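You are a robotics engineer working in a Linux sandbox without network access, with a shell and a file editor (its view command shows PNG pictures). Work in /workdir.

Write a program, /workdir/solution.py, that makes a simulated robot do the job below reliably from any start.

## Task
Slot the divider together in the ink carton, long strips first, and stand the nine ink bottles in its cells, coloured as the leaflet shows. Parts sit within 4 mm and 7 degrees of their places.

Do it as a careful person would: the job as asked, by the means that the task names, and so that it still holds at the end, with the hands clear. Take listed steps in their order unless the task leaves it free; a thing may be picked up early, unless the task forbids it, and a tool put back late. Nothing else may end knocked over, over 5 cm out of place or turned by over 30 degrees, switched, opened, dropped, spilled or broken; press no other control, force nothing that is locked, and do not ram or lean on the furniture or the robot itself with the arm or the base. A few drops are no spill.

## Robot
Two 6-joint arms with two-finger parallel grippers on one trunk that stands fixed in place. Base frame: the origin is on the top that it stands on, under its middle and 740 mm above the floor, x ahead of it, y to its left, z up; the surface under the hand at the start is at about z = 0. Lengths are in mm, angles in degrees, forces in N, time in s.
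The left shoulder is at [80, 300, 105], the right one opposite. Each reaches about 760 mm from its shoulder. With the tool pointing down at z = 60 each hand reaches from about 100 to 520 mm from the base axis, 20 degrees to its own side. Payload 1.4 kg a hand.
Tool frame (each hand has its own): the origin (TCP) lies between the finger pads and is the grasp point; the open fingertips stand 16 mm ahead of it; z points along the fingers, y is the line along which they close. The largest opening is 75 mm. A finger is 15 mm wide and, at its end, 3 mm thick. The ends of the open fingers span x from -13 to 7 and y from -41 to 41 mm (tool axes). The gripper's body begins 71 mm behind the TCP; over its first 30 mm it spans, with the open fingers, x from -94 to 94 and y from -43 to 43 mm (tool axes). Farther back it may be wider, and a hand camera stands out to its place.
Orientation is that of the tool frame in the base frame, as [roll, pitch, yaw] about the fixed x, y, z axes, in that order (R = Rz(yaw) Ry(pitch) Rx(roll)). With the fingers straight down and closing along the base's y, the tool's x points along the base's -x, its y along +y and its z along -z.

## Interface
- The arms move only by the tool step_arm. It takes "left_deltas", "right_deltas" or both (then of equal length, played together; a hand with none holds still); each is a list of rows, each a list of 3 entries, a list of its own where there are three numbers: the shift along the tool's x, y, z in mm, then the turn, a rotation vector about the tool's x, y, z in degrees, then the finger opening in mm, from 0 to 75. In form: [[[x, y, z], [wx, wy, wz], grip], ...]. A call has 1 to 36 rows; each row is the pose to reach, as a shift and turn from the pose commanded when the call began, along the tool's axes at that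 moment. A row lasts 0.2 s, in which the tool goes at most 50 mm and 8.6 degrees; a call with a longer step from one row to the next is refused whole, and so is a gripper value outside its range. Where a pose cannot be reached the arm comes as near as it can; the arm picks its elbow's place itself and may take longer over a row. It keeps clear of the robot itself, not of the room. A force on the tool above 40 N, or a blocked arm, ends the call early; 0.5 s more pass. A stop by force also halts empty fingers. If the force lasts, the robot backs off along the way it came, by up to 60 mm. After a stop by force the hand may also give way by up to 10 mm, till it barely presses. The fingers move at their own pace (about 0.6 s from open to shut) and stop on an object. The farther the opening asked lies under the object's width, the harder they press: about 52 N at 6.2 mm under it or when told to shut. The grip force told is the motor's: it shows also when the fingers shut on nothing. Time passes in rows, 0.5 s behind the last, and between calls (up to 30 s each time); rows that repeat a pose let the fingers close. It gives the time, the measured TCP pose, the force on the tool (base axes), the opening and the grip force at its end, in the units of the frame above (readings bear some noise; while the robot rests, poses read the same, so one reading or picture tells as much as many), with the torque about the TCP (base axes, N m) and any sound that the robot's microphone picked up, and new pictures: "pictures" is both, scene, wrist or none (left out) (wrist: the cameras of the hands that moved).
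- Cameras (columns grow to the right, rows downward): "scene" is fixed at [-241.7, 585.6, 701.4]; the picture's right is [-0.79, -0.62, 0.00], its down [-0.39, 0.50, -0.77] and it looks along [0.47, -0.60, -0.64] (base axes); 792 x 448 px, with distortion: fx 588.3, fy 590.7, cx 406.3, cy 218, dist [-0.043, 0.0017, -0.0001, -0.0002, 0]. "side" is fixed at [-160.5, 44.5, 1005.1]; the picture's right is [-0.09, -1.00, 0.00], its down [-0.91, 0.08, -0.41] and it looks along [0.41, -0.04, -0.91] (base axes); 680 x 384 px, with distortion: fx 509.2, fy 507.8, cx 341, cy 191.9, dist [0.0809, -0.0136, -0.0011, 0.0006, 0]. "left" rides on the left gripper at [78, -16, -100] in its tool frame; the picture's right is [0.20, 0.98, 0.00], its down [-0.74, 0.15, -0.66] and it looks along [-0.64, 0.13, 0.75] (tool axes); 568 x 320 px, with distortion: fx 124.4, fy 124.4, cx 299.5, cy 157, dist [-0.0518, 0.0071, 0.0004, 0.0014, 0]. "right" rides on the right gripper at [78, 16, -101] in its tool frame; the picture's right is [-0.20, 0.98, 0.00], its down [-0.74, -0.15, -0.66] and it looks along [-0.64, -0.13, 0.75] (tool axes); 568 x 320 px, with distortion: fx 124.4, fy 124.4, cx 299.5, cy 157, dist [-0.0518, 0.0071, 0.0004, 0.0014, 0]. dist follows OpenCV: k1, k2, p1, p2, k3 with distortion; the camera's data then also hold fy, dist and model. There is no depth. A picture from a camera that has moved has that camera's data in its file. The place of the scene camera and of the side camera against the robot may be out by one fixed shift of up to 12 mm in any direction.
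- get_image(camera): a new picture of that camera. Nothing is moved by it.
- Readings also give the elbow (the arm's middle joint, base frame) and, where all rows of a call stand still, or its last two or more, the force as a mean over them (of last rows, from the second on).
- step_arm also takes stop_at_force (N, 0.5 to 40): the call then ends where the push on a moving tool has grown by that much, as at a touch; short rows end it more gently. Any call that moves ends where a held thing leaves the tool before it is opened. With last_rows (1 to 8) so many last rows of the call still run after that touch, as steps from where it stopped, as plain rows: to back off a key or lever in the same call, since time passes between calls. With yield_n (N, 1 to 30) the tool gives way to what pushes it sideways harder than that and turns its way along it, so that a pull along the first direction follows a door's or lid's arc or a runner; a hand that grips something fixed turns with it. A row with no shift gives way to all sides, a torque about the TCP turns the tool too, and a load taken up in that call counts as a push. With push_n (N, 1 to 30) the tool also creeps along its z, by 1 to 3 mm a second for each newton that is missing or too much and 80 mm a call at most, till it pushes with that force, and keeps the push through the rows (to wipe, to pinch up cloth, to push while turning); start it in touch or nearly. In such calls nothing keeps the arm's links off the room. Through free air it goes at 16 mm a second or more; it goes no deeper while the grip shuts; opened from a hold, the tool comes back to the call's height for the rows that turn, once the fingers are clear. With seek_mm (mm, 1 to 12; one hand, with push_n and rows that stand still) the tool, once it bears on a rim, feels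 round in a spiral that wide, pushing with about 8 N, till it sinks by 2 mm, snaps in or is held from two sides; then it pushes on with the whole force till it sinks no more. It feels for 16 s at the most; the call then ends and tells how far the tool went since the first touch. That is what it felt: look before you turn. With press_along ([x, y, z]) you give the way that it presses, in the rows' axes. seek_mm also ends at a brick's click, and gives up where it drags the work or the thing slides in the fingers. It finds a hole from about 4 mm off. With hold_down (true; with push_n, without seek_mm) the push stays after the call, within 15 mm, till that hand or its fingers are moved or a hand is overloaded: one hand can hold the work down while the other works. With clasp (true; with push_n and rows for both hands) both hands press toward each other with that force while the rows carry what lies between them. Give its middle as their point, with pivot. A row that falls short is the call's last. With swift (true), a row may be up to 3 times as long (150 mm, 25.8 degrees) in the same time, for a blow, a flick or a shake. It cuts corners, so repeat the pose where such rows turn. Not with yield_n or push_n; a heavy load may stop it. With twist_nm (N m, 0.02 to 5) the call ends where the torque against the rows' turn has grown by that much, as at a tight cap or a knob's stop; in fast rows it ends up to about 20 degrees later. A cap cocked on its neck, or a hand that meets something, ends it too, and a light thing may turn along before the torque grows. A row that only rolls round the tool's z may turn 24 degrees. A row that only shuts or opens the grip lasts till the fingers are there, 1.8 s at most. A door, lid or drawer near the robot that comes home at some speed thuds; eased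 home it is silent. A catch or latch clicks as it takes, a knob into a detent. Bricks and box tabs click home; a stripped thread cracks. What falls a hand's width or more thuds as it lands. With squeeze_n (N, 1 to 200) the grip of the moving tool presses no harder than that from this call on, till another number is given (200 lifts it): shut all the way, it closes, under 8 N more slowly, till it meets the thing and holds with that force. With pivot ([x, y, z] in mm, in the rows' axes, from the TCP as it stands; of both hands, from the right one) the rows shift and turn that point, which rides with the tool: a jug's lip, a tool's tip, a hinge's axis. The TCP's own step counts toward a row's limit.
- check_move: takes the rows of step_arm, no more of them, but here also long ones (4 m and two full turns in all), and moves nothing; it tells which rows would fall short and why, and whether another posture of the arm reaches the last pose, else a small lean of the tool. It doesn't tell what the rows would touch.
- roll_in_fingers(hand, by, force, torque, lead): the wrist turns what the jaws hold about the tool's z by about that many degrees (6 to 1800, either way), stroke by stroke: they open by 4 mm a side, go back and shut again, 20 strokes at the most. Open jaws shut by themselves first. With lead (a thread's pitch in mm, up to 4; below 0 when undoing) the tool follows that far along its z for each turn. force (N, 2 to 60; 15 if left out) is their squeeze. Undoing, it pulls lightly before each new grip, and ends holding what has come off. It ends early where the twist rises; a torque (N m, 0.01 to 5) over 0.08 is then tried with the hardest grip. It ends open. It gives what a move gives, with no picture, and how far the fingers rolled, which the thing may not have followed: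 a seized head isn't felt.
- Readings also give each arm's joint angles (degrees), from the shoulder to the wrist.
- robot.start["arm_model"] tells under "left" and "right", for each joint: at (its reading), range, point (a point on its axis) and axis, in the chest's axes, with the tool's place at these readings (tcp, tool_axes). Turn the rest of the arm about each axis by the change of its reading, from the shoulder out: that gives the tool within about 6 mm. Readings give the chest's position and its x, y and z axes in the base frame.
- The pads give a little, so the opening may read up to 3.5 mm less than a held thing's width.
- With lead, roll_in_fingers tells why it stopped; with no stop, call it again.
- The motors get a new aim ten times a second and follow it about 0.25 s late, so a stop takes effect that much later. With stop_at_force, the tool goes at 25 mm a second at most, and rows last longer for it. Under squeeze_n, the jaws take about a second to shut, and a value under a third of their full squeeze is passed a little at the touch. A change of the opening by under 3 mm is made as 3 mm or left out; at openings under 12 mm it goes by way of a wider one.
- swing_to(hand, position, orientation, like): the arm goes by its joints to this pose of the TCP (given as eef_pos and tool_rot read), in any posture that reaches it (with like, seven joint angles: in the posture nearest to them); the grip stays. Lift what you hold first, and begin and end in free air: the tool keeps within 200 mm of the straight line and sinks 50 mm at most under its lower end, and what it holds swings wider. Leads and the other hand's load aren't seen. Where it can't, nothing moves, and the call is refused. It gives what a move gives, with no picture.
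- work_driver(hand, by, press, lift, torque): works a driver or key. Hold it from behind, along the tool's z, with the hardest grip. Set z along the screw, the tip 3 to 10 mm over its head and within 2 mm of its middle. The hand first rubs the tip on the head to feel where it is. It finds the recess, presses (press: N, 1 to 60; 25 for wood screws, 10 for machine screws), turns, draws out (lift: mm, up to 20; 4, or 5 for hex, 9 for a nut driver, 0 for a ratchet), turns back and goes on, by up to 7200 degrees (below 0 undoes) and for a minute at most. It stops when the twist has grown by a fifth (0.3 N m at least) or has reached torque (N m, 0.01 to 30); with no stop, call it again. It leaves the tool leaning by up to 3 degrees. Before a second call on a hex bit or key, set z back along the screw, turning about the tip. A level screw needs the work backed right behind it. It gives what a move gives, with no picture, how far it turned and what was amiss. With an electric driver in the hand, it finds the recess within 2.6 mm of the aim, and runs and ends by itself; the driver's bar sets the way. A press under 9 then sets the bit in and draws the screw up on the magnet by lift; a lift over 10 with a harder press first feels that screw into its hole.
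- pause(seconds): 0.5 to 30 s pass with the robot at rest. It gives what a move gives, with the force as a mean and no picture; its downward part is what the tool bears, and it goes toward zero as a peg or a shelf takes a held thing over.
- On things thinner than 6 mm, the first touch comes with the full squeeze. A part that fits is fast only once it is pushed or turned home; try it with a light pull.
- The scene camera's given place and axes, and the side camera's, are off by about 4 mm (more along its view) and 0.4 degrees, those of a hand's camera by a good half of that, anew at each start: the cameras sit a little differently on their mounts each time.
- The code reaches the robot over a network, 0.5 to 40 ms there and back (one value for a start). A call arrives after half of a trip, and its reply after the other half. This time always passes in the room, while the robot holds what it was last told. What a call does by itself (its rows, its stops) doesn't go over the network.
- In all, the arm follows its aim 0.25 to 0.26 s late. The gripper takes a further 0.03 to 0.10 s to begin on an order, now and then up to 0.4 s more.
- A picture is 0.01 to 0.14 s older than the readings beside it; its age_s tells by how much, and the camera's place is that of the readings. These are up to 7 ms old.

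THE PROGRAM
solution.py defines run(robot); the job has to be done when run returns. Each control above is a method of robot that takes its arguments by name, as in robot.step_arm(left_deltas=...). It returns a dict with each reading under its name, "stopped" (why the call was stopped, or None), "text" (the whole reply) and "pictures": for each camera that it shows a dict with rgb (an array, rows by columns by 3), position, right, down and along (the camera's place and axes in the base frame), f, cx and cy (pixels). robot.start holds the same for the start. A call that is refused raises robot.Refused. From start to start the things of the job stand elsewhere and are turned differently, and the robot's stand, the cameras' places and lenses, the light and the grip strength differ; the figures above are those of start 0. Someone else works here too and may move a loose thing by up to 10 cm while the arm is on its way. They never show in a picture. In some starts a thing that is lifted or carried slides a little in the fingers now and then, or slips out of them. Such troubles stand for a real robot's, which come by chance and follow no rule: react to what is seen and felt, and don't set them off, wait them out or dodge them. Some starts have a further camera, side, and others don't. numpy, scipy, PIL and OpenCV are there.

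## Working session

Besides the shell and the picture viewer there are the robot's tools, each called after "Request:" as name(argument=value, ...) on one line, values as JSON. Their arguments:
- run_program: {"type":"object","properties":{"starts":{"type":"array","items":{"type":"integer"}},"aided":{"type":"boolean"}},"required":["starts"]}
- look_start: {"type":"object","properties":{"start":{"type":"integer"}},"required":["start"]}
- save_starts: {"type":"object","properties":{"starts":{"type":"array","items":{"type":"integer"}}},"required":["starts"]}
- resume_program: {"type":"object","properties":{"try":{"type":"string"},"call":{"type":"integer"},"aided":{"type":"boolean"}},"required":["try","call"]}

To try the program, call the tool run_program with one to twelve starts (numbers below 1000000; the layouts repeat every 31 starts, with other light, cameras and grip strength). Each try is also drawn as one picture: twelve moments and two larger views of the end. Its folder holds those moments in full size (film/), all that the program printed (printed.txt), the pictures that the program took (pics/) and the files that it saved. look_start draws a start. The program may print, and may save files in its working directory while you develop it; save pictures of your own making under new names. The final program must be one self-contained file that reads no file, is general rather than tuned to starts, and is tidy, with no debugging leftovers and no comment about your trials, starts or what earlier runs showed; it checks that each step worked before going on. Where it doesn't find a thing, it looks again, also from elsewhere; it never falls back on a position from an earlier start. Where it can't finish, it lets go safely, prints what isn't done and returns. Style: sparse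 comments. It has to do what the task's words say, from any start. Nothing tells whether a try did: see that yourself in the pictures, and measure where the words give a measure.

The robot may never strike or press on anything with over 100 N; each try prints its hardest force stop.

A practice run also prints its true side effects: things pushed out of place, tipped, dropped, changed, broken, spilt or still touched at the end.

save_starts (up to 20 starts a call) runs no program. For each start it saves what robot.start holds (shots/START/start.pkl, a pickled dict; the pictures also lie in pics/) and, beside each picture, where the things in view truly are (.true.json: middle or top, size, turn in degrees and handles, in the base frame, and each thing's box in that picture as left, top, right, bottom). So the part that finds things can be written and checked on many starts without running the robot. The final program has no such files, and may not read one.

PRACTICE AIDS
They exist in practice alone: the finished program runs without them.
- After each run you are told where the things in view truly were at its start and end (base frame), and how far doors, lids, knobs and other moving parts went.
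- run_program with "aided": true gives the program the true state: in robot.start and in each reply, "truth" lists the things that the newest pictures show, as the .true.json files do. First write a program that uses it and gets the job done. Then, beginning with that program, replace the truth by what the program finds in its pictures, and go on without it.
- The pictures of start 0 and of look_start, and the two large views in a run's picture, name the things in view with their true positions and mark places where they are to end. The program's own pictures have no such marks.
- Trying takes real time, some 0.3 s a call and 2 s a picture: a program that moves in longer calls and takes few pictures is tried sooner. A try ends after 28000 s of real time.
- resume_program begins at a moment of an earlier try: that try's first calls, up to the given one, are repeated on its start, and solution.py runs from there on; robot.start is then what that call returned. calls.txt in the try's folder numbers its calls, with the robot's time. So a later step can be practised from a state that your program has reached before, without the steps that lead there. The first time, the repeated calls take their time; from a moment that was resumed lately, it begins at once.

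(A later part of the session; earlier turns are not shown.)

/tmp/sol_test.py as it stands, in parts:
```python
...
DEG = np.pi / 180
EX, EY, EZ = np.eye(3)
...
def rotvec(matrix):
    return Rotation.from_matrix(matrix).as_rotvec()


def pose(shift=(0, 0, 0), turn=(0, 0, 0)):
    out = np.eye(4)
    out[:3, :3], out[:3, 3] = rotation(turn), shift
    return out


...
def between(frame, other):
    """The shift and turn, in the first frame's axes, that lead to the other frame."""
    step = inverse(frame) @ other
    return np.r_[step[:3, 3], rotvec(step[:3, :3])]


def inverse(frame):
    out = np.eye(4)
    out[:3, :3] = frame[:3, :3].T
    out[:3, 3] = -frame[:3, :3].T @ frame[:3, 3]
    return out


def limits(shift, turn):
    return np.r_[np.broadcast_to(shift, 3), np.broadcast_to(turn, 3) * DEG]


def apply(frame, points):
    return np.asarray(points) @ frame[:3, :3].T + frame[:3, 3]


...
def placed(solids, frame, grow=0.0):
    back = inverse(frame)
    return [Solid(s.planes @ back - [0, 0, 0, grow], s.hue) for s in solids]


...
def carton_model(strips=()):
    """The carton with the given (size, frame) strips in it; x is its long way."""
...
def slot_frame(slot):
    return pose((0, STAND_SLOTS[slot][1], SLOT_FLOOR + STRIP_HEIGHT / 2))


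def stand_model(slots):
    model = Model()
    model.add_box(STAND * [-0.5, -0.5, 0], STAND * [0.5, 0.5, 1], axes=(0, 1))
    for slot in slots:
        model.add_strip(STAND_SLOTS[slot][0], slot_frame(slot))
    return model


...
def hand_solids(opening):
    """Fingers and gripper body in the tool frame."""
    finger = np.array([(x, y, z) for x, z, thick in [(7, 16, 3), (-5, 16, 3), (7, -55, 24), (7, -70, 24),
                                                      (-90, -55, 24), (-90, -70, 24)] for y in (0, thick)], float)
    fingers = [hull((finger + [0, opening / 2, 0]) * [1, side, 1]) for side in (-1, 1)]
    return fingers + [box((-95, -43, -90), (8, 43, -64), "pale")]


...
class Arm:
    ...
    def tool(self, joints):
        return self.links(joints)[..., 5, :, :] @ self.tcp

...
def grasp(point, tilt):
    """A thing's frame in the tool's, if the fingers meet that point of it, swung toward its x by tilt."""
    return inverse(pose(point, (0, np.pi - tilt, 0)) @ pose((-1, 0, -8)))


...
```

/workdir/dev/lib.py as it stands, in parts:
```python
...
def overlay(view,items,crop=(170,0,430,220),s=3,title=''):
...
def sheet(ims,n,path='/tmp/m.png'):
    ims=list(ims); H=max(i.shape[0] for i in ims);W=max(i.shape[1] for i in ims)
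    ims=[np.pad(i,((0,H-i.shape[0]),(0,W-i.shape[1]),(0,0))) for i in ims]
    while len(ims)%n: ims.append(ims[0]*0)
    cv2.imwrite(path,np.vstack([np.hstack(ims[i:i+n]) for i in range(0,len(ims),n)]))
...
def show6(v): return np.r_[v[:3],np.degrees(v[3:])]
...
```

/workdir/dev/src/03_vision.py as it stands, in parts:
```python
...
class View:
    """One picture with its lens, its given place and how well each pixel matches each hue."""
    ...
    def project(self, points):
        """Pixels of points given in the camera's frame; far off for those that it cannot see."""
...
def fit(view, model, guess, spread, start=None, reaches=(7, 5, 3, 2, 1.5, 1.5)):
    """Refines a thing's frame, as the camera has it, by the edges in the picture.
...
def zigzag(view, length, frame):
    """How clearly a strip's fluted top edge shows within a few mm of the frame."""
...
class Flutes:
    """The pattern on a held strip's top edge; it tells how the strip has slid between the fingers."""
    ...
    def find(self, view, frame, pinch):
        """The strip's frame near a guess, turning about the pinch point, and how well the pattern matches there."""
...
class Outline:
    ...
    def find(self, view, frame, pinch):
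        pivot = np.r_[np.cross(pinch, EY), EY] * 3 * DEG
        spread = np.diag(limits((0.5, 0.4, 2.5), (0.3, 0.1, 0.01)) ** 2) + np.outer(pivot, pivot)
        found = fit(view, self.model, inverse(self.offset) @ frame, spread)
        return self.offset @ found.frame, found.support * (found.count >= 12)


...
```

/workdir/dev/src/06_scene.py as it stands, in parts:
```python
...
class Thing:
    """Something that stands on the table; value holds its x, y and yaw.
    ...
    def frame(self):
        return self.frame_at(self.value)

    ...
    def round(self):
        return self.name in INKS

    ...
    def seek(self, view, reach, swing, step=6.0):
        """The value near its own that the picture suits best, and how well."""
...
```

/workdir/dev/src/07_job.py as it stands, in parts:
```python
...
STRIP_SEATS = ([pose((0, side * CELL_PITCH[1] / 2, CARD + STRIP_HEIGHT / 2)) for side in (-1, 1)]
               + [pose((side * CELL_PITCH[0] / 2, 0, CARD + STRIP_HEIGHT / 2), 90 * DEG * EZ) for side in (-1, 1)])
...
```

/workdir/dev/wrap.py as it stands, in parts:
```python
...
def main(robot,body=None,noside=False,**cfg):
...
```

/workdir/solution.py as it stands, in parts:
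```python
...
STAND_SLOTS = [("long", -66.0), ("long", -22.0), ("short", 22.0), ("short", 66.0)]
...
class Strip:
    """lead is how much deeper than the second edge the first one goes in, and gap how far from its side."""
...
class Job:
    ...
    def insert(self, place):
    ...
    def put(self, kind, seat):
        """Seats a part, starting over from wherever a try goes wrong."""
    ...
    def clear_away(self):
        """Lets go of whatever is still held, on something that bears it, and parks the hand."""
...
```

View /tmp/m.png

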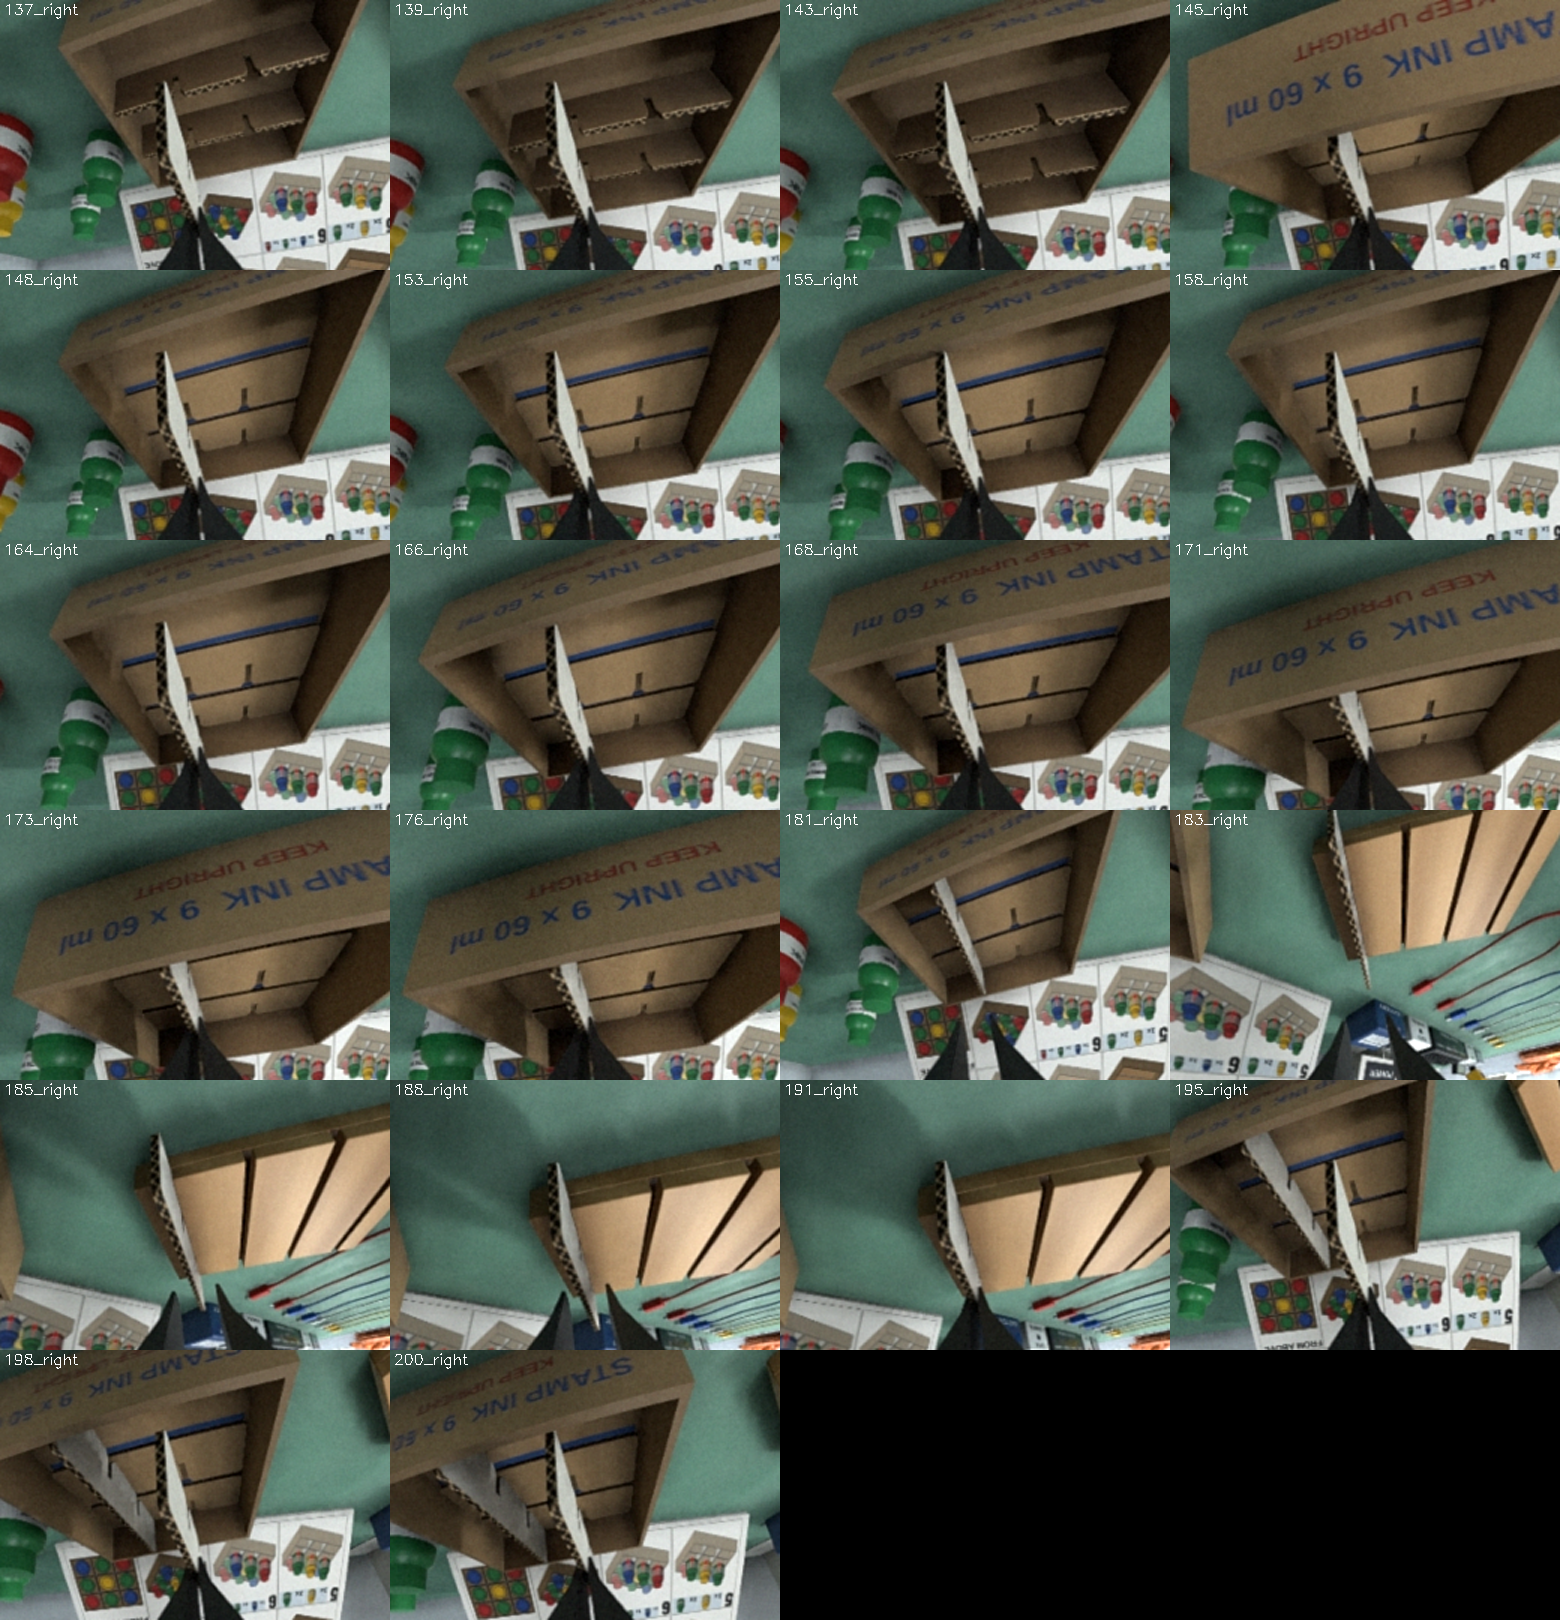

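```bash
cd /workdir/dev; cat ../runs/023_start207/pics/145_right.json | tr -d ' \n' | cut -c1-600; echo; cat see.py | head -30; cat > /tmp/t5.py <<'EOF'
from lib import *
import json
from PIL import Image
def load(run,n,name='right'):
    p='/workdir/runs/%s/pics/%03d_%s'%(run,n,name); d=json.load(open(p+'.json')); d['rgb']=np.array(Image.open(p+'.png').convert('RGB')); return View(d)
run='023_start207'
strips=[('long',s) for s in STRIP_SEATS[:2]]
prev=None
for n in (137,139,143,145,148,153,155,158,164,166,168):
    v=load(run,n); m=carton_model(strips if n<145 else [])
    if prev is None:
        th=Thing('carton',m,[398,-243,-90*DEG]); th.value,sc=th.seek(v,45,10*DEG); world=th.frame
    best=None
    for tilt in ([0] if n!=145 else [0,5,10,15,20,-5,-10]):
      for side in (1,-1):
        g=inverse(v.frame)@world@pose((0,side*72,0),(-side*tilt*DEG,0,0))@pose((0,-side*72,0))
        f=fit(v,m,g,np.diag(limits(8,4)**2),reaches=(12,9,7,5,3,2,1.5,1.5))
        if best is None or f.support>best.support: best=f
    w=v.frame@best.frame
    if prev is None: w0=w; c0=v.frame
    print(n,'sup %.2f'%best.support,'carton vs first',show6(between(w0,w)),'cam in carton0',apply(inverse(w0),v.frame[:3,3]),np.degrees(rotvec(inverse(w0)[:3,:3]@v.frame[:3,:3]@c0[:3,:3].T@w0[:3,:3])))
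    prev=n
    if n!=145: world=w
print(w0.round(2))
EOF
PYTHONPATH=. python /tmp/t5.py; grep -h -A12 leaflet ../shots/21/pics/*scene*.true.json | tr -d ' \n' | cut -c1-400
```

```text
{"position":[301.3,-258.6,140.3],"right":[0.1679,0.9829,0.0765],"down":[0.3462,-0.1315,0.9289],"along":[0.923,-0.1295,-0.3624],"f":124.4,"cx":299.5,"cy":157.0,"fy":124.4,"dist":[-0.0518,0.0071,0.0004,0.0014,0],"model":"radial","age_s":0.037}

# see.py run ncols scale crop pic[h]...   (h: only the held model; r: raw)
from lib import *
import pickle,sys,glob
def load_run(run):
    d=sorted(glob.glob('/workdir/runs/'+run+'*'))[0]
    V,FT=pickle.load(open(d+'/views.pkl','rb')); views={}; fits=[]
    for n,name,rgb,focal,centre,dist,frame,truth in V:
        v=View(dict(rgb=rgb,f=focal[0],fy=focal[1],cx=centre[0]+.5,cy=centre[1]+.5,dist=dist,right=frame[:3,0],down=frame[:3,1],along=frame[:3,2],position=frame[:3,3])); v.truth=truth; v.name=name; views[n]=v
    for n,tag,(cls,hue,lines,solids),fr,front,extra in FT:
        if cls=='BottleModel': m=BOTTLES[hue]
        else: m=Model(); m.lines=lines; m.solids=[Solid(*s) for s in solids]
        fits.append((n,tag,m,fr,[Solid(*s) for s in front],extra))
    return views,fits
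if __name__=='__main__':
    views,fits=load_run(sys.argv[1]); ims=[]; crop=tuple(map(int,sys.argv[4].split(',')))
    for a in sys.argv[5:]:
        n=int(a.rstrip('hrt')); v=views[n]; items=[]
        for k,tag,m,fr,front,e in fits:
            if k==n and a[-1]!='r' and (tag=='held')==(a[-1]=='h'): v.in_front=front; items.append((m,fr))
        ims.append(overlay(v,items,crop,float(sys.argv[3]),a))
    sheet(ims,int(sys.argv[2]))Traceback (most recent call last):
  File "/tmp/t5.py", line 1, in <module>
    from lib import *
  File "/workdir/dev/lib.py", line 4, in <module>
    exec(compile(SRC,'/tmp/built.py','exec'),globals())
    ~~~~^^^^^^^^^^^^^^^^^^^^^^^^^^^^^^^^^^^^^^^^^^^^^^^
  File "/tmp/built.py", line 11, in <module>
    import cv2
ModuleNotFoundError: No module named 'cv2'
```

```bash
cd /workdir/dev; PYTHONPATH=.:$PYTHONPATH python /tmp/t5.py; ls ../shots | head -40 | tr '\n' ' '
```

```text
137 sup 0.92 carton vs first [0. 0. 0. 0. 0. 0.] cam in carton0 [  12.31 -114.19  183.05] [-0.  0. -0.]
139 sup 0.96 carton vs first [-1.68  0.06  0.64  0.1  -0.03  0.27] cam in carton0 [  14.48 -109.74  163.21] [-6.22 -0.42  2.09]
143 sup 0.97 carton vs first [-2.77  0.37  0.47  0.15 -0.04  0.63] cam in carton0 [  11.05 -107.68  152.85] [-5.97 -0.8   2.03]
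145 sup 0.65 carton vs first [ -3.02   3.78  18.   -14.67  -0.04   0.93] cam in carton0 [  8.17 -95.81 138.56] [-0.84 -0.07  1.09]
148 sup 0.82 carton vs first [-0.01  1.58  1.3   0.07 -0.37  2.19] cam in carton0 [  10.81 -106.98  166.69] [-6.74 -0.5   1.35]
153 sup 0.83 carton vs first [-0.73  1.65  0.39 -0.13 -0.    2.24] cam in carton0 [  16.41 -105.6   153.98] [-6.82 -0.26  2.98]
155 sup 0.79 carton vs first [-1.61 12.02  0.46  0.18 -0.31  5.26] cam in carton0 [ 15.99 -98.5  140.89] [-4.25 -0.78  4.51]
158 sup 0.80 carton vs first [ 0.68 12.13  1.38  0.06  0.05  5.2 ] cam in carton0 [ 22.5  -94.05 166.38] [-6.43 -0.35  6.19]
164 sup 0.80 carton vs first [-0.59 12.3   0.97  0.   -0.18  5.38] cam in carton0 [ 22.07 -93.45 153.1 ] [-6.16 -0.6   6.75]
166 sup 0.79 carton vs first [-0.65 20.35  1.25  0.24 -0.2   6.93] cam in carton0 [ 18.61 -86.45 134.58] [-4.45 -0.38  6.55]
168 sup 0.76 carton vs first [ 0.91 20.46  0.04  0.06  0.15  6.81] cam in carton0 [ 27.72 -92.53 118.36] [ 0.45 -0.7   8.55]
[[   0.02    1.      0.03  392.88]
 [  -1.      0.02    0.03 -252.47]
 [   0.02   -0.03    1.     -1.2 ]
 [   0.      0.      0.      1.  ]]
0 1 10 100 1000 1001 1002 1003 101 102 103 104 105 106 107 11 12 13 14 15 16 17 18 19 2 20 21 22 23 24 25 26 27 28 29 3 30 31 4 5 
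```

```bash
cd /workdir/dev; cp ../solution.py sol_v1.py; cat > mk.sh <<'EOF'
#!/bin/bash
# mk.sh 'args'  -> dev wrapper as solution.py
printf "import sys\nsys.path.insert(0,'/workdir/dev')\nimport wrap\ndef run(robot):\n    wrap.main(robot,%s)\n" "$1" > /workdir/solution.py
EOF
chmod +x mk.sh; cat >> wrap.py <<'EOF'
def strips_only(robot,count=4):
    job=Job(robot); scene=job.scene
    try:
        for (size,_),seat in list(zip(STAND_SLOTS,STRIP_SEATS))[:count]:
            job.put(Strip(size),seat); job.strips.append((size,seat)); scene.carton.model=carton_model(job.strips)
    except Failed as e: print('FAILED',e)
    job.clear_away()
EOF
./mk.sh "body=wrap.strips_only"; cat ../solution.py
```

```text
import sys
sys.path.insert(0,'/workdir/dev')
import wrap
def run(robot):
    wrap.main(robot,body=wrap.strips_only)
```

Request:
run_program(starts=[207,201], aided=true)

```text
start 207: the program ran to its end; ended at 273 s after 167 calls; force stops 0; side effects: none; picture: runs/024_start207/film.png
truly, at the start (base frame, mm): ink carton middle [398.0, -243.0, 25.0], turned -90.0 degrees; long divider strip middle [270.0, 15.0, 33.0], turned -127.0 degrees; short divider strip middle [340.0, -38.0, 33.0], turned -127.0 degrees; long divider strip middle [305.0, -11.0, 33.0], turned -127.0 degrees; short divider strip middle [375.0, -65.0, 33.0], turned -127.0 degrees; red ink bottle middle [384.0, -454.0, 40.0], turned 36.0 degrees; green ink bottle middle [290.0, -401.0, 40.0], turned -94.0 degrees; blue ink bottle middle [166.0, -597.0, 40.0], turned -18.0 degrees; green ink bottle middle [431.0, -376.0, 40.0], turned 78.0 degrees; yellow ink bottle middle [446.0, -537.0, 40.0], turned -154.0 degrees; green ink bottle middle [216.0, -208.0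, 40.0], turned -25.0 degrees; blue ink bottle middle [222.0, -365.0, 40.0], turned 177.0 degrees; green ink bottle middle [508.0, -461.0, 40.0], turned -9.0 degrees; red ink bottle middle [422.0, -610.0, 40.0], turned 178.0 degrees; blue plug middle [404.0, 338.0, 7.0], turned -90.0 degrees; blue plug middle [404.0, 252.0, 7.0], turned -90.0 degrees
truly, at the end (base frame, mm): ink carton middle [402.0, -248.0, 25.0], turned -93.0 degrees; long divider strip middle [378.0, -246.0, 25.0], turned -93.0 degrees; short divider strip middle [403.0, -221.0, 25.0], turned 177.0 degrees; long divider strip middle [425.0, -249.0, 25.0], turned -93.0 degrees; short divider strip middle [400.0, -273.0, 25.0], turned 177.0 degrees; red ink bottle middle [384.0, -454.0, 40.0], turned 36.0 degrees; green ink bottle middle [290.0, -401.0, 40.0], turned -94.0 degrees; blue ink bottle middle [166.0, -597.0, 40.0], turned -18.0 degrees; green ink bottle middle [431.0, -376.0, 40.0], turned 78.0 degrees; yellow ink bottle middle [446.0, -537.0, 40.0], turned -154.0 degrees; green ink bottle middle [216.0, -208.0, 40.0], turned -25.0 degrees; blue ink bottle middle [222.0, -365.0, 40.0], turned 177.0 degrees; green ink bottle middle [508.0, -461.0, 40.0], turned -9.0 degrees; red ink bottle middle [422.0, -610.0, 40.0], turned 178.0 degrees; blue lead middle [291.0, 295.0, 3.0]; blue plug middle [404.0, 338.0, 7.0], turned -90.0 degrees
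real time 245 s, 58 pictures

start 201: the program ran to its end; ended at 326 s after 184 calls; force stops 0; side effects: none; picture: runs/024_start201/film.png
truly, at the start (base frame, mm): ink carton middle [261.0, 26.0, 25.0], turned 0.0 degrees; long divider strip middle [242.0, 203.0, 33.0], turned -78.0 degrees; short divider strip middle [328.0, 222.0, 33.0], turned -78.0 degrees; long divider strip middle [285.0, 212.0, 33.0], turned -78.0 degrees; short divider strip middle [371.0, 231.0, 33.0], turned -78.0 degrees; red ink bottle middle [102.0, -29.0, 40.0], turned -153.0 degrees; green ink bottle middle [184.0, -112.0, 40.0], turned -152.0 degrees; blue ink bottle middle [-25.0, -131.0, 40.0], turned -157.0 degrees; green ink bottle middle [297.0, -93.0, 40.0], turned -113.0 degrees; yellow ink bottle middle [476.0, -305.0, 40.0], turned -35.0 degrees; green ink bottle middle [117.0, 93.0, 40.0], turned 92.0 degrees; blue ink bottle middle [314.0, -208.0, 40.0], turned -131.0 degrees; green ink bottle middle [407.0, -171.0, 40.0], turned -96.0 degrees; red ink bottle middle [98.0, -160.0, 40.0], turned -105.0 degrees; strip stand middle [306.0, 217.0, 11.0], turned -78.0 degrees; red plug middle [303.0, 402.0, 7.0], turned -90.0 degrees
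truly, at the end (base frame, mm): ink carton middle [256.0, 29.0, 25.0], turned 1.0 degrees; long divider strip middle [256.0, 6.0, 25.0], turned 0.0 degrees; short divider strip middle [230.0, 29.0, 25.0], turned -89.0 degrees; long divider strip middle [256.0, 53.0, 25.0], turned 0.0 degrees; short divider strip middle [283.0, 29.0, 25.0], turned -90.0 degrees; red ink bottle middle [102.0, -29.0, 40.0], turned -153.0 degrees; green ink bottle middle [184.0, -112.0, 40.0], turned -152.0 degrees; blue ink bottle middle [-25.0, -131.0, 40.0], turned -157.0 degrees; green ink bottle middle [297.0, -93.0, 40.0], turned -113.0 degrees; yellow ink bottle middle [476.0, -305.0, 40.0], turned -35.0 degrees; green ink bottle middle [117.0, 93.0, 40.0], turned 92.0 degrees; blue ink bottle middle [314.0, -208.0, 40.0], turned -131.0 degrees; green ink bottle middle [407.0, -171.0, 40.0], turned -96.0 degrees; red ink bottle middle [98.0, -160.0, 40.0], turned -105.0 degrees; red plug middle [303.0, 402.0, 7.0], turned -90.0 degrees; red lead middle [191.0, 445.0, 3.0]
real time 299 s, 69 pictures
```

```bash
cd /workdir/runs; awk '/PLAN short/{c++} c==1' 024_start207/trace.txt | cut -c1-175 | sed -n 1,60p; echo; grep -E "SURVEY|NOTE|PLAN|stand" 024_start201/trace.txt | cut -c1-200 | head -20
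```

```text
 166 PLAN short call 103 right cost 1.5 tilt 20 x -2 pick 180 place 90 way [0. 1. 0.] angle 6 Thing [328.5 -22.2  -2.2]
 168       go#104 rows 10 err -0.2 -0.1 -0.1 | 0.1 0.2 -0.3 0.4 -0.0 -0.6 F -6.0 -5.8 -4.4
 168   pic 37 stand out 1.8 sup 0.87 n 180 surp 6 at 329.0 -22.5 -126.8 | rel 0.6 20.2 117.1 0.7 0.6 -178.8
 170       go#106 rows 7 err 0.6 -0.1 0.8 | -0.3 -0.2 0.1 -0.2 -0.4 0.8 F -1.1 1.0 3.4
 170   pic 38 stand out 0.6 sup 0.89 n 155 surp 1 at 328.7 -22.3 -126.6 | rel -0.3 22.8 55.6 0.5 1.0 178.8
 170     steer 0.6 0.3 -0.8 0.6 0.6 -0.3 -1.2
 171       go#108 rows 5 err 2.7 0.9 0.3 | -0.2 0.5 -0.7 0.1 -0.1 0.3 F 0.8 -0.1 3.4
 172   pic 39 stand out 0.7 sup 0.87 n 142 surp 0 at 328.2 -22.1 -126.7 | rel -2.6 24.3 33.4 0.2 0.2 179.7
 172       go#110 rows 1 err 0.7 0.9 -0.2 | 0.0 0.0 0.1 -0.4 -0.1 0.1 F 3.1 1.5 1.1
 172     steer 0.9 1.4 -0.2 -0.3 0.7 0.1 0.1
 175     grip (0.0,) 3.4
 176   pic 40 held 1.00 0.0 0.0 -0.0 0.0 -0.0 -0.0 w 3.4 
 177       go#114 rows 6 err -0.9 -0.8 0.5 | -0.0 -0.2 0.2 0.1 0.0 0.0 F 0.1 -1.1 -3.7
 179       go#115 rows 7 err -0.4 -0.1 1.7 | 0.0 -0.4 0.2 -0.2 0.2 0.9 F -5.1 -4.7 -3.0
 181       go#116 rows 13 err -1.1 -2.3 -3.9 | -0.4 -0.0 0.8 -0.4 -0.1 0.4 F -7.1 -1.6 -3.1
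 182   pic 41 held 0.98 0.0 0.0 0.0 0.0 -0.0 0.0 w 3.4 
 182   pic 41 carton out 2.3 sup 1.00 n 204 surp 4 at 404.7 -245.1 -90.6 | rel -25.3 -2.5 111.7 -0.2 0.6 88.8 | true-est 1.3 2.1 1.3 tilt 1
 185       go#118 rows 5 err -1.4 0.8 -0.3 | 0.2 -0.0 0.1 0.2 0.1 0.2 F -7.9 -0.8 -2.7
 186   pic 42 held 0.98 0.0 0.0 0.0 -0.0 -0.0 0.0 w 3.4 
 186   pic 42 carton out 1.6 sup 1.00 n 187 surp 2 at 402.5 -244.6 -91.4 | rel -26.7 -0.5 83.3 -5.2 5.1 90.0 | true-est 0.7 1.0 0.7 tilt 6
 186     steer 0.2 -0.1 0.2 -0.0 -0.1 0.2 0.1
 187       go#120 rows 6 err 1.5 0.6 4.0 | 0.0 0.0 -0.9 0.6 -0.0 -0.1 F 1.1 0.2 2.1
 188       go#121 rows 1 err 0.8 0.2 1.9 | 0.0 0.0 -0.4 0.3 0.0 0.0 F 1.4 1.6 3.9
 188       go#122 rows 1 err 0.3 0.1 -0.6 | 0.0 -0.0 0.2 -0.2 0.0 0.0 F -1.2 -0.2 1.5
 188     steer 0.5 1.0 0.5 -0.5 -0.1 0.1 0.1
 189   pic 43 held 0.98 0.0 0.0 0.0 -0.0 -0.0 -0.0 w 3.4 
 189   pic 43 carton out 0.2 sup 1.00 n 185 surp 1 at 402.6 -244.5 -91.5 | rel -26.8 0.5 72.3 -5.1 5.1 90.1 | true-est 0.8 1.1 0.7 tilt 6
 189     depths 6.2 -9.1
 189     steer 0.4 0.9 0.3 -0.4 -0.0 0.1 0.2
 192       go#124 rows 13 err -0.3 -0.7 -1.1 | 0.0 0.3 -0.1 0.2 0.2 -0.0 F 8.2 1.4 1.5
 193   pic 44 held 0.98 0.0 0.0 0.0 0.0 -0.0 0.0 w 3.4 
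 193   pic 44 carton out 4.9 sup 0.96 n 172 surp 21 at 406.2 -244.4 -92.5 | rel -25.4 1.0 56.3 -4.2 3.6 91.0 | true-est 0.4 0.1 0.7 tilt 4
 193     depths 20.5 8.9
 195       go#126 rows 8 err 1.0 -1.2 -0.0 | -0.3 0.1 -0.1 0.0 0.1 0.6 F 7.0 0.3 1.8
 196   pic 45 held 0.98 0.0 0.0 0.0 0.0 -0.0 -0.0 w 3.4 
 196   pic 45 carton out 1.0 sup 0.91 n 162 surp 1 at 406.8 -244.5 -92.6 | rel -25.4 0.1 50.0 0.1 0.2 89.3 | true-est 0.4 -0.4 1.0 tilt 1
 197       go#128 rows 1 err -0.0 0.2 -0.2 | 0.0 0.0 0.0 -0.0 -0.0 0.1 F 3.8 0.8 0.5
 197     steer 0.5 -0.4 0.1 -0.2 0.5 0.2 -0.1
 200       go#129 rows 9 err -0.9 -2.0 1.2 | -0.2 -0.1 -0.2 0.5 0.1 -0.2 F 0.4 -0.8 4.2
 200   pic 46 held 0.97 0.0 0.0 0.0 0.0 -0.0 -0.0 w 3.4 
 200   pic 46 carton out 0.7 sup 0.88 n 158 surp 1 at 406.9 -245.0 -92.8 | rel -25.0 -0.9 25.0 -0.3 0.1 90.1 | true-est -0.0 0.1 1.0 tilt 1
 200     depths 46.2 45.8
 202     grip (20.0,) 20.6
 203       go#133 rows 7 err 0.5 0.1 -1.5 | -0.0 0.5 -0.3 0.1 -0.0 -0.0 F 0.2 0.8 -4.2
 204       go#134 rows 7 err -0.1 -0.0 -0.5 | -0.1 -0.2 0.4 -0.4 -0.2 0.0 F -0.5 -1.2 -4.4
 205   pic 47 carton out 1.1 sup 1.00 n 194 surp 0 at 406.8 -244.8 -92.7 | rel l(0.8 -24.0 25.0)0 s(-25.0 0.1 25.0)0 l(1.2 24.1 25.0)3
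 205 CHECK True pic 47 0.93

  78 SURVEY [265.28  25.49   0.69] [307.73 218.21 -76.75] [419.2 128. ] [('bgrgygrgb', 1.1)] r2(107,-31)0.89 g2(190,-114)0.87 b2(-16,-138)0.91 b2(323,-207)0.92 r2(105,-163)0.91 g2(414,-169)0.85 g2(303
  79 PLAN long call 36 left cost 1.4 tilt 10 x -3 pick 0 place 0 way [1. 0. 0.] angle 6 Thing [307.7 218.2  -1.3]
  86   pic 15 stand out 1.8 sup 0.69 n 208 surp 4 at 307.5 218.0 -77.0 | rel -0.5 -64.6 118.7 0.1 -0.3 1.0
  89   pic 16 stand out 1.2 sup 0.57 n 157 surp 2 at 307.9 218.4 -76.9 | rel -1.6 -67.8 53.6 -0.1 0.2 -0.3
  92 NOTE the stand is no longer there
 123 SURVEY [264.83  26.14   0.77] [306.94 218.92 -76.7 ] [419.2 128. ] [('bgrgygrgb', 1.1)] r2(107,-32)0.91 g2(190,-113)0.87 b2(-17,-138)0.91 b2(323,-206)0.92 r2(105,-163)0.92 g2(303,-92)0.86 y2(486,
 124 PLAN long call 61 left cost 1.3 tilt 0 x -4 pick -0 place 0 way [-1. -0. -0.] angle 6 Thing [306.9 218.9  -1.3]
 132   pic 26 stand out 2.6 sup 0.68 n 222 surp 7 at 305.4 219.1 -76.9 | rel 0.1 -64.2 119.4 -0.1 0.2 0.3
 135   pic 27 stand out 1.2 sup 0.60 n 170 surp 2 at 306.2 219.1 -76.0 | rel -1.1 -65.3 55.4 0.1 -0.0 -0.5
 137   pic 28 stand out 0.7 sup 0.60 n 160 surp 1 at 305.9 218.6 -76.2 | rel -0.9 -65.7 32.9 0.1 -0.0 0.2
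 171 PLAN long call 91 left cost 1.0 tilt 10 x -3 pick -0 place -0 way [1. 0. 0.] angle 6 Thing [306.5 218.1  -1.3]
 174   pic 37 stand out 3.6 sup 0.76 n 200 surp 6 at 307.7 218.0 -76.3 | rel 0.2 -25.0 121.3 0.7 -0.2 1.1
 177   pic 38 stand out 0.9 sup 0.71 n 167 surp 2 at 307.7 216.9 -76.4 | rel -1.5 -22.1 55.3 -0.3 -0.2 -0.3
 179   pic 39 stand out 1.2 sup 0.68 n 148 surp 5 at 308.5 215.8 -76.7 | rel -1.3 -20.6 34.6 0.3 -0.4 0.5
 215 PLAN short call 123 left cost 2.3 tilt 20 x -2 pick -0 place -90 way [-0. -1.  0.] angle 6 Thing [309.1 215.2  -1.3]
 218   pic 48 stand out 6.1 sup 0.87 n 178 surp 14 at 309.5 215.2 -76.9 | rel 1.4 23.6 120.9 0.5 -0.5 0.5
 220   pic 49 stand out 0.9 sup 0.86 n 149 surp 1 at 310.2 215.4 -76.8 | rel -1.1 20.3 54.6 0.2 0.3 -0.7
 222   pic 50 stand out 0.3 sup 0.81 n 132 surp 0 at 310.2 215.3 -76.9 | rel 1.1 22.2 34.0 0.1 -0.2 -0.4
 255 PLAN short call 152 left cost 2.3 tilt 20 x -2 pick 0 place -90 way [ 0.  1. -0.] angle 6 Thing [311.1 215.1  -1.3]
 258   pic 59 stand out 8.3 sup 0.75 n 109 surp 16 at 305.6 220.3 -76.3 | rel 7.0 69.1 121.2 -0.1 0.1 -0.3
```

```bash
cd /workdir/dev; cat >> /tmp/t5.py <<'EOF'
print('tracker')
import pickle
st=pickle.load(open('/workdir/runs/024_start207/states.pkl','rb')); mount=st[2][2]['arms'][1][1]
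k=Strip('short')
for tilt in (10,20,30,35):
    c=grasp((-5+tilt/4,0,13),tilt*DEG); v=load(run,132); g=inverse(mount)@c; print(tilt,zigzag(v,135,g), v.project(apply(g,[[67.5,0,21],[67.5,0,-21]])).round().tolist())
c=grasp((0,0,13),20*DEG); g=inverse(mount)@c; v=load(run,132); v.in_front=placed(hand_solids(3.4),inverse(mount),2.0); tr=Flutes(v,k,g)
for n in (137,139,143,145,148,153,155,158,164,166):
    v=load(run,n); v.in_front=placed(hand_solids(3.4),inverse(mount),2.0); f,m=tr.find(v,g,apply(inverse(c),8*EZ)); print(n,'%.2f'%m,show6(between(g,f)))
EOF
PYTHONPATH=.:$PYTHONPATH python /tmp/t5.py | sed -n '/tracker/,$p'; python see.py 024_start201 2 3 190,20,450,220 15 16 17 28
```

```text
tracker
10 0.2822988812536658 [[310.0, 182.0], [308.0, 159.0]]
20 0.6225647142856472 [[309.0, 175.0], [306.0, 151.0]]
30 0.9091324318530613 [[308.0, 167.0], [305.0, 142.0]]
35 0.82614860415552 [[307.0, 163.0], [304.0, 138.0]]
137 0.99 [0. 0. 0. 0. 0. 0.]
139 0.99 [0. 0. 0. 0. 0. 0.]
143 0.99 [0. 0. 0. 0. 0. 0.]
145 0.95 [ 1.01  0.   -0.39  0.   -1.12 -0.  ]
148 0.97 [ 0.51 -0.   -0.39  0.   -1.12 -0.  ]
153 0.98 [ 0.51 -0.   -0.39  0.   -1.12 -0.  ]
155 0.99 [0. 0. 0. 0. 0. 0.]
158 0.98 [0.25 0.   0.   0.   0.   0.  ]
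164 0.98 [-0.09  0.    0.01  0.    0.37 -0.  ]
166 0.97 [-0.09  0.    0.01  0.    0.37 -0.  ]
```

View /tmp/m.png

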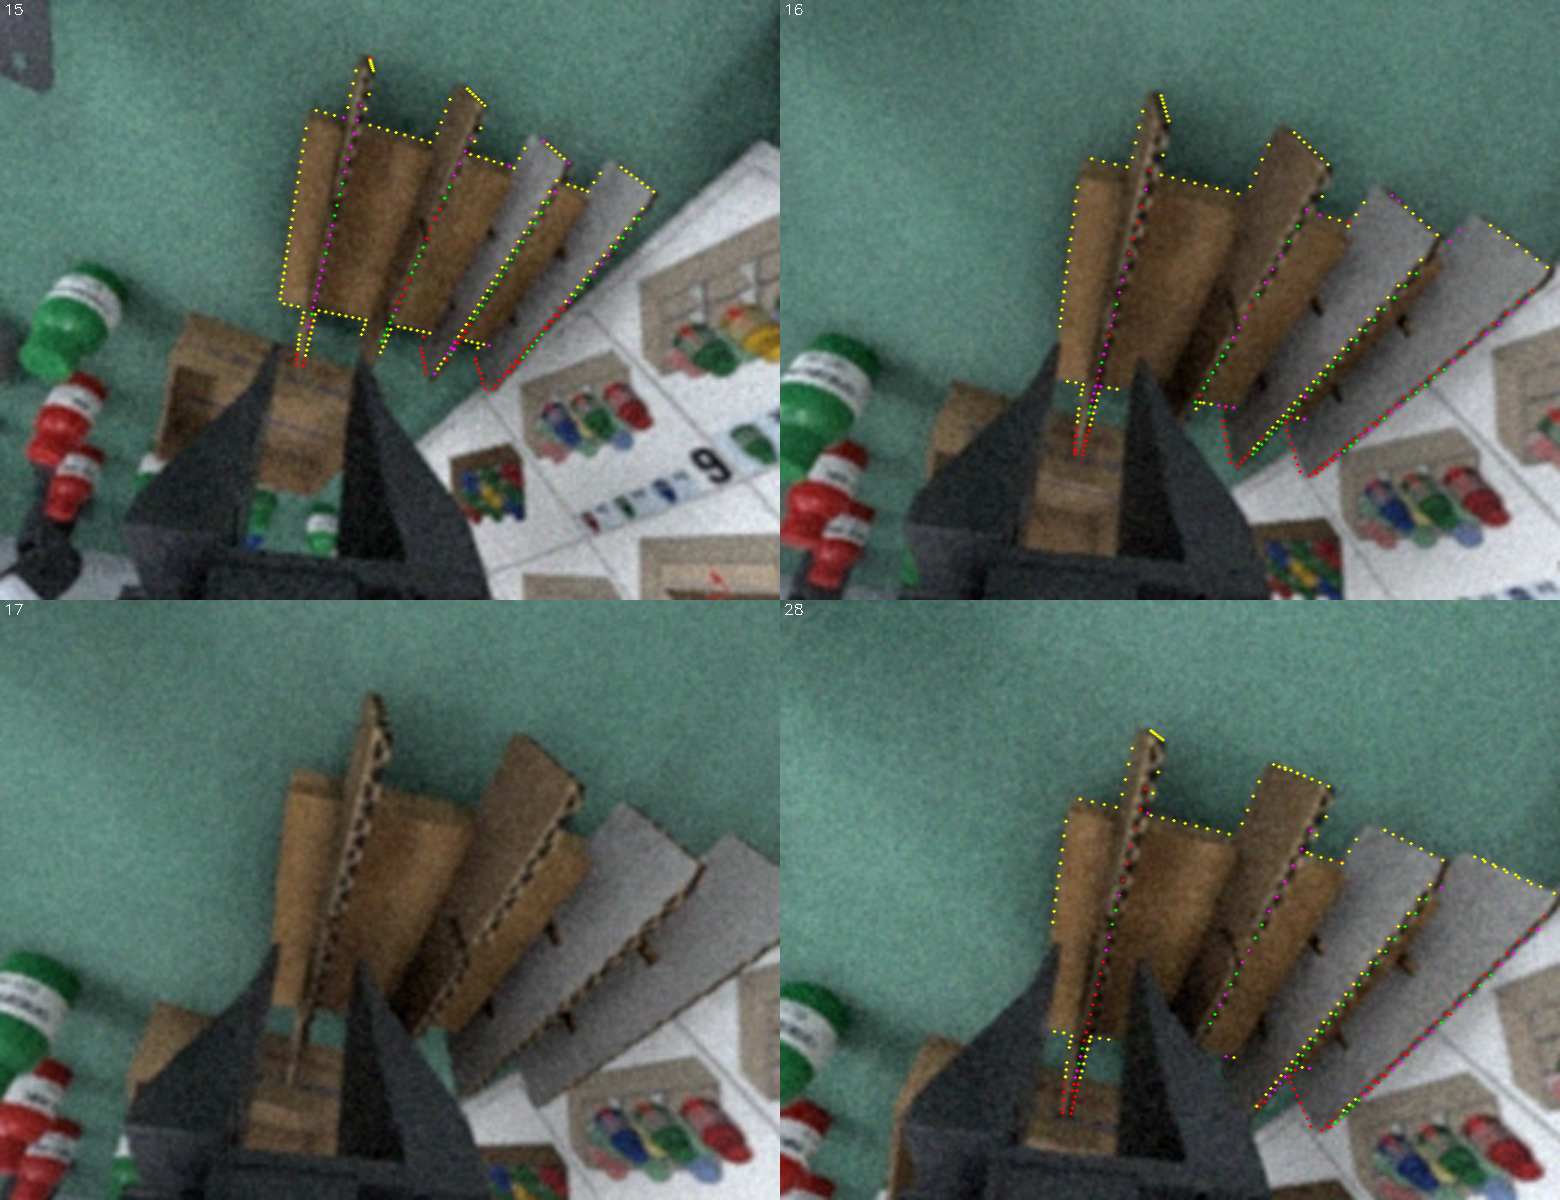

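```bash
cd /workdir/dev; cat > /tmp/t6.py <<'EOF'
from lib import *
import json,pickle
from PIL import Image
def load(run,n,name='right'):
    p='/workdir/runs/%s/pics/%03d_%s'%(run,n,name); d=json.load(open(p+'.json')); d['rgb']=np.array(Image.open(p+'.png').convert('RGB')); return View(d)
run='023_start207'
st=pickle.load(open('/workdir/runs/024_start207/states.pkl','rb')); mount=st[2][2]['arms'][1][1]
k=Strip('short'); ims=[]
def hand(w): return placed(hand_solids(w),inverse(mount),2.0)
# stand before and after the grasp
rel={}
for n,w,slots in ((120,28,[2,3]),(123,28,[2,3]),(126,28,[2,3]),(132,3.4,[3])):
    v=load(run,n); v.in_front=hand(w); m=stand_model(slots)
    if n==120:
        th=Thing('stand',m,[322,-25,-127*DEG]); th.value,sc=th.seek(v,45,10*DEG); world=th.frame
    f=fit(v,m,inverse(v.frame)@world,np.diag(limits(6,3)**2)); world=v.frame@f.frame
    strip=f.frame@slot_frame(2); tool=inverse(mount@strip)
    if tool[0,0]>0: tool=pose(turn=np.pi*EZ)@tool; strip=strip@pose(turn=np.pi*EZ)
    print(n,'%.2f'%f.support,f.count,'tool in strip',tool[:3,3],'tilt %.1f'%np.degrees(np.arctan2(tool[0,2],-tool[2,2])))
    ims.append(overlay(v,[(m,f.frame)],(170,0,430,180),2,str(n))); rel[n]=strip
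strips=[('long',s) for s in STRIP_SEATS[:2]]; m=carton_model(strips)
for n in (139,143):
    v=load(run,n); v.in_front=hand(3.4)
    th=Thing('carton',m,[398,-243,-90*DEG]); th.value,sc=th.seek(v,45,10*DEG)
    f=fit(v,m,inverse(v.frame)@th.frame,np.diag(limits(8,4)**2))
    for j in (126,132):
        s=inverse(f.frame)@rel[j]; print(n,j,'%.2f'%f.support,'corners',apply(s,[[67.5,0,-21],[-67.5,0,-21]]).round(1).tolist())
    ims.append(overlay(v,[(m,f.frame),(k.model,rel[132])],(170,0,430,180),2,str(n)))
sheet(ims,3)
EOF
PYTHONPATH=.:$PYTHONPATH python /tmp/t6.py
```

```text
120 0.91 193 tool in strip [ -1.41   4.56 102.81] tilt 29.6
123 0.83 150 tool in strip [ 0.41 -0.28 39.23] tilt 29.8
126 0.82 130 tool in strip [-1.95 -1.05 18.69] tilt 29.8
132 0.85 110 tool in strip [-0.86 -0.71 20.37] tilt 30.4
139 126 1.00 corners [[27.8, 64.9, 58.3], [28.4, -69.4, 71.8]]
139 132 1.00 corners [[28.0, 63.2, 56.1], [29.4, -71.0, 70.9]]
143 126 1.00 corners [[26.7, 67.0, 48.9], [26.3, -67.4, 61.9]]
143 132 1.00 corners [[26.9, 65.3, 46.7], [27.3, -69.0, 61.0]]
```

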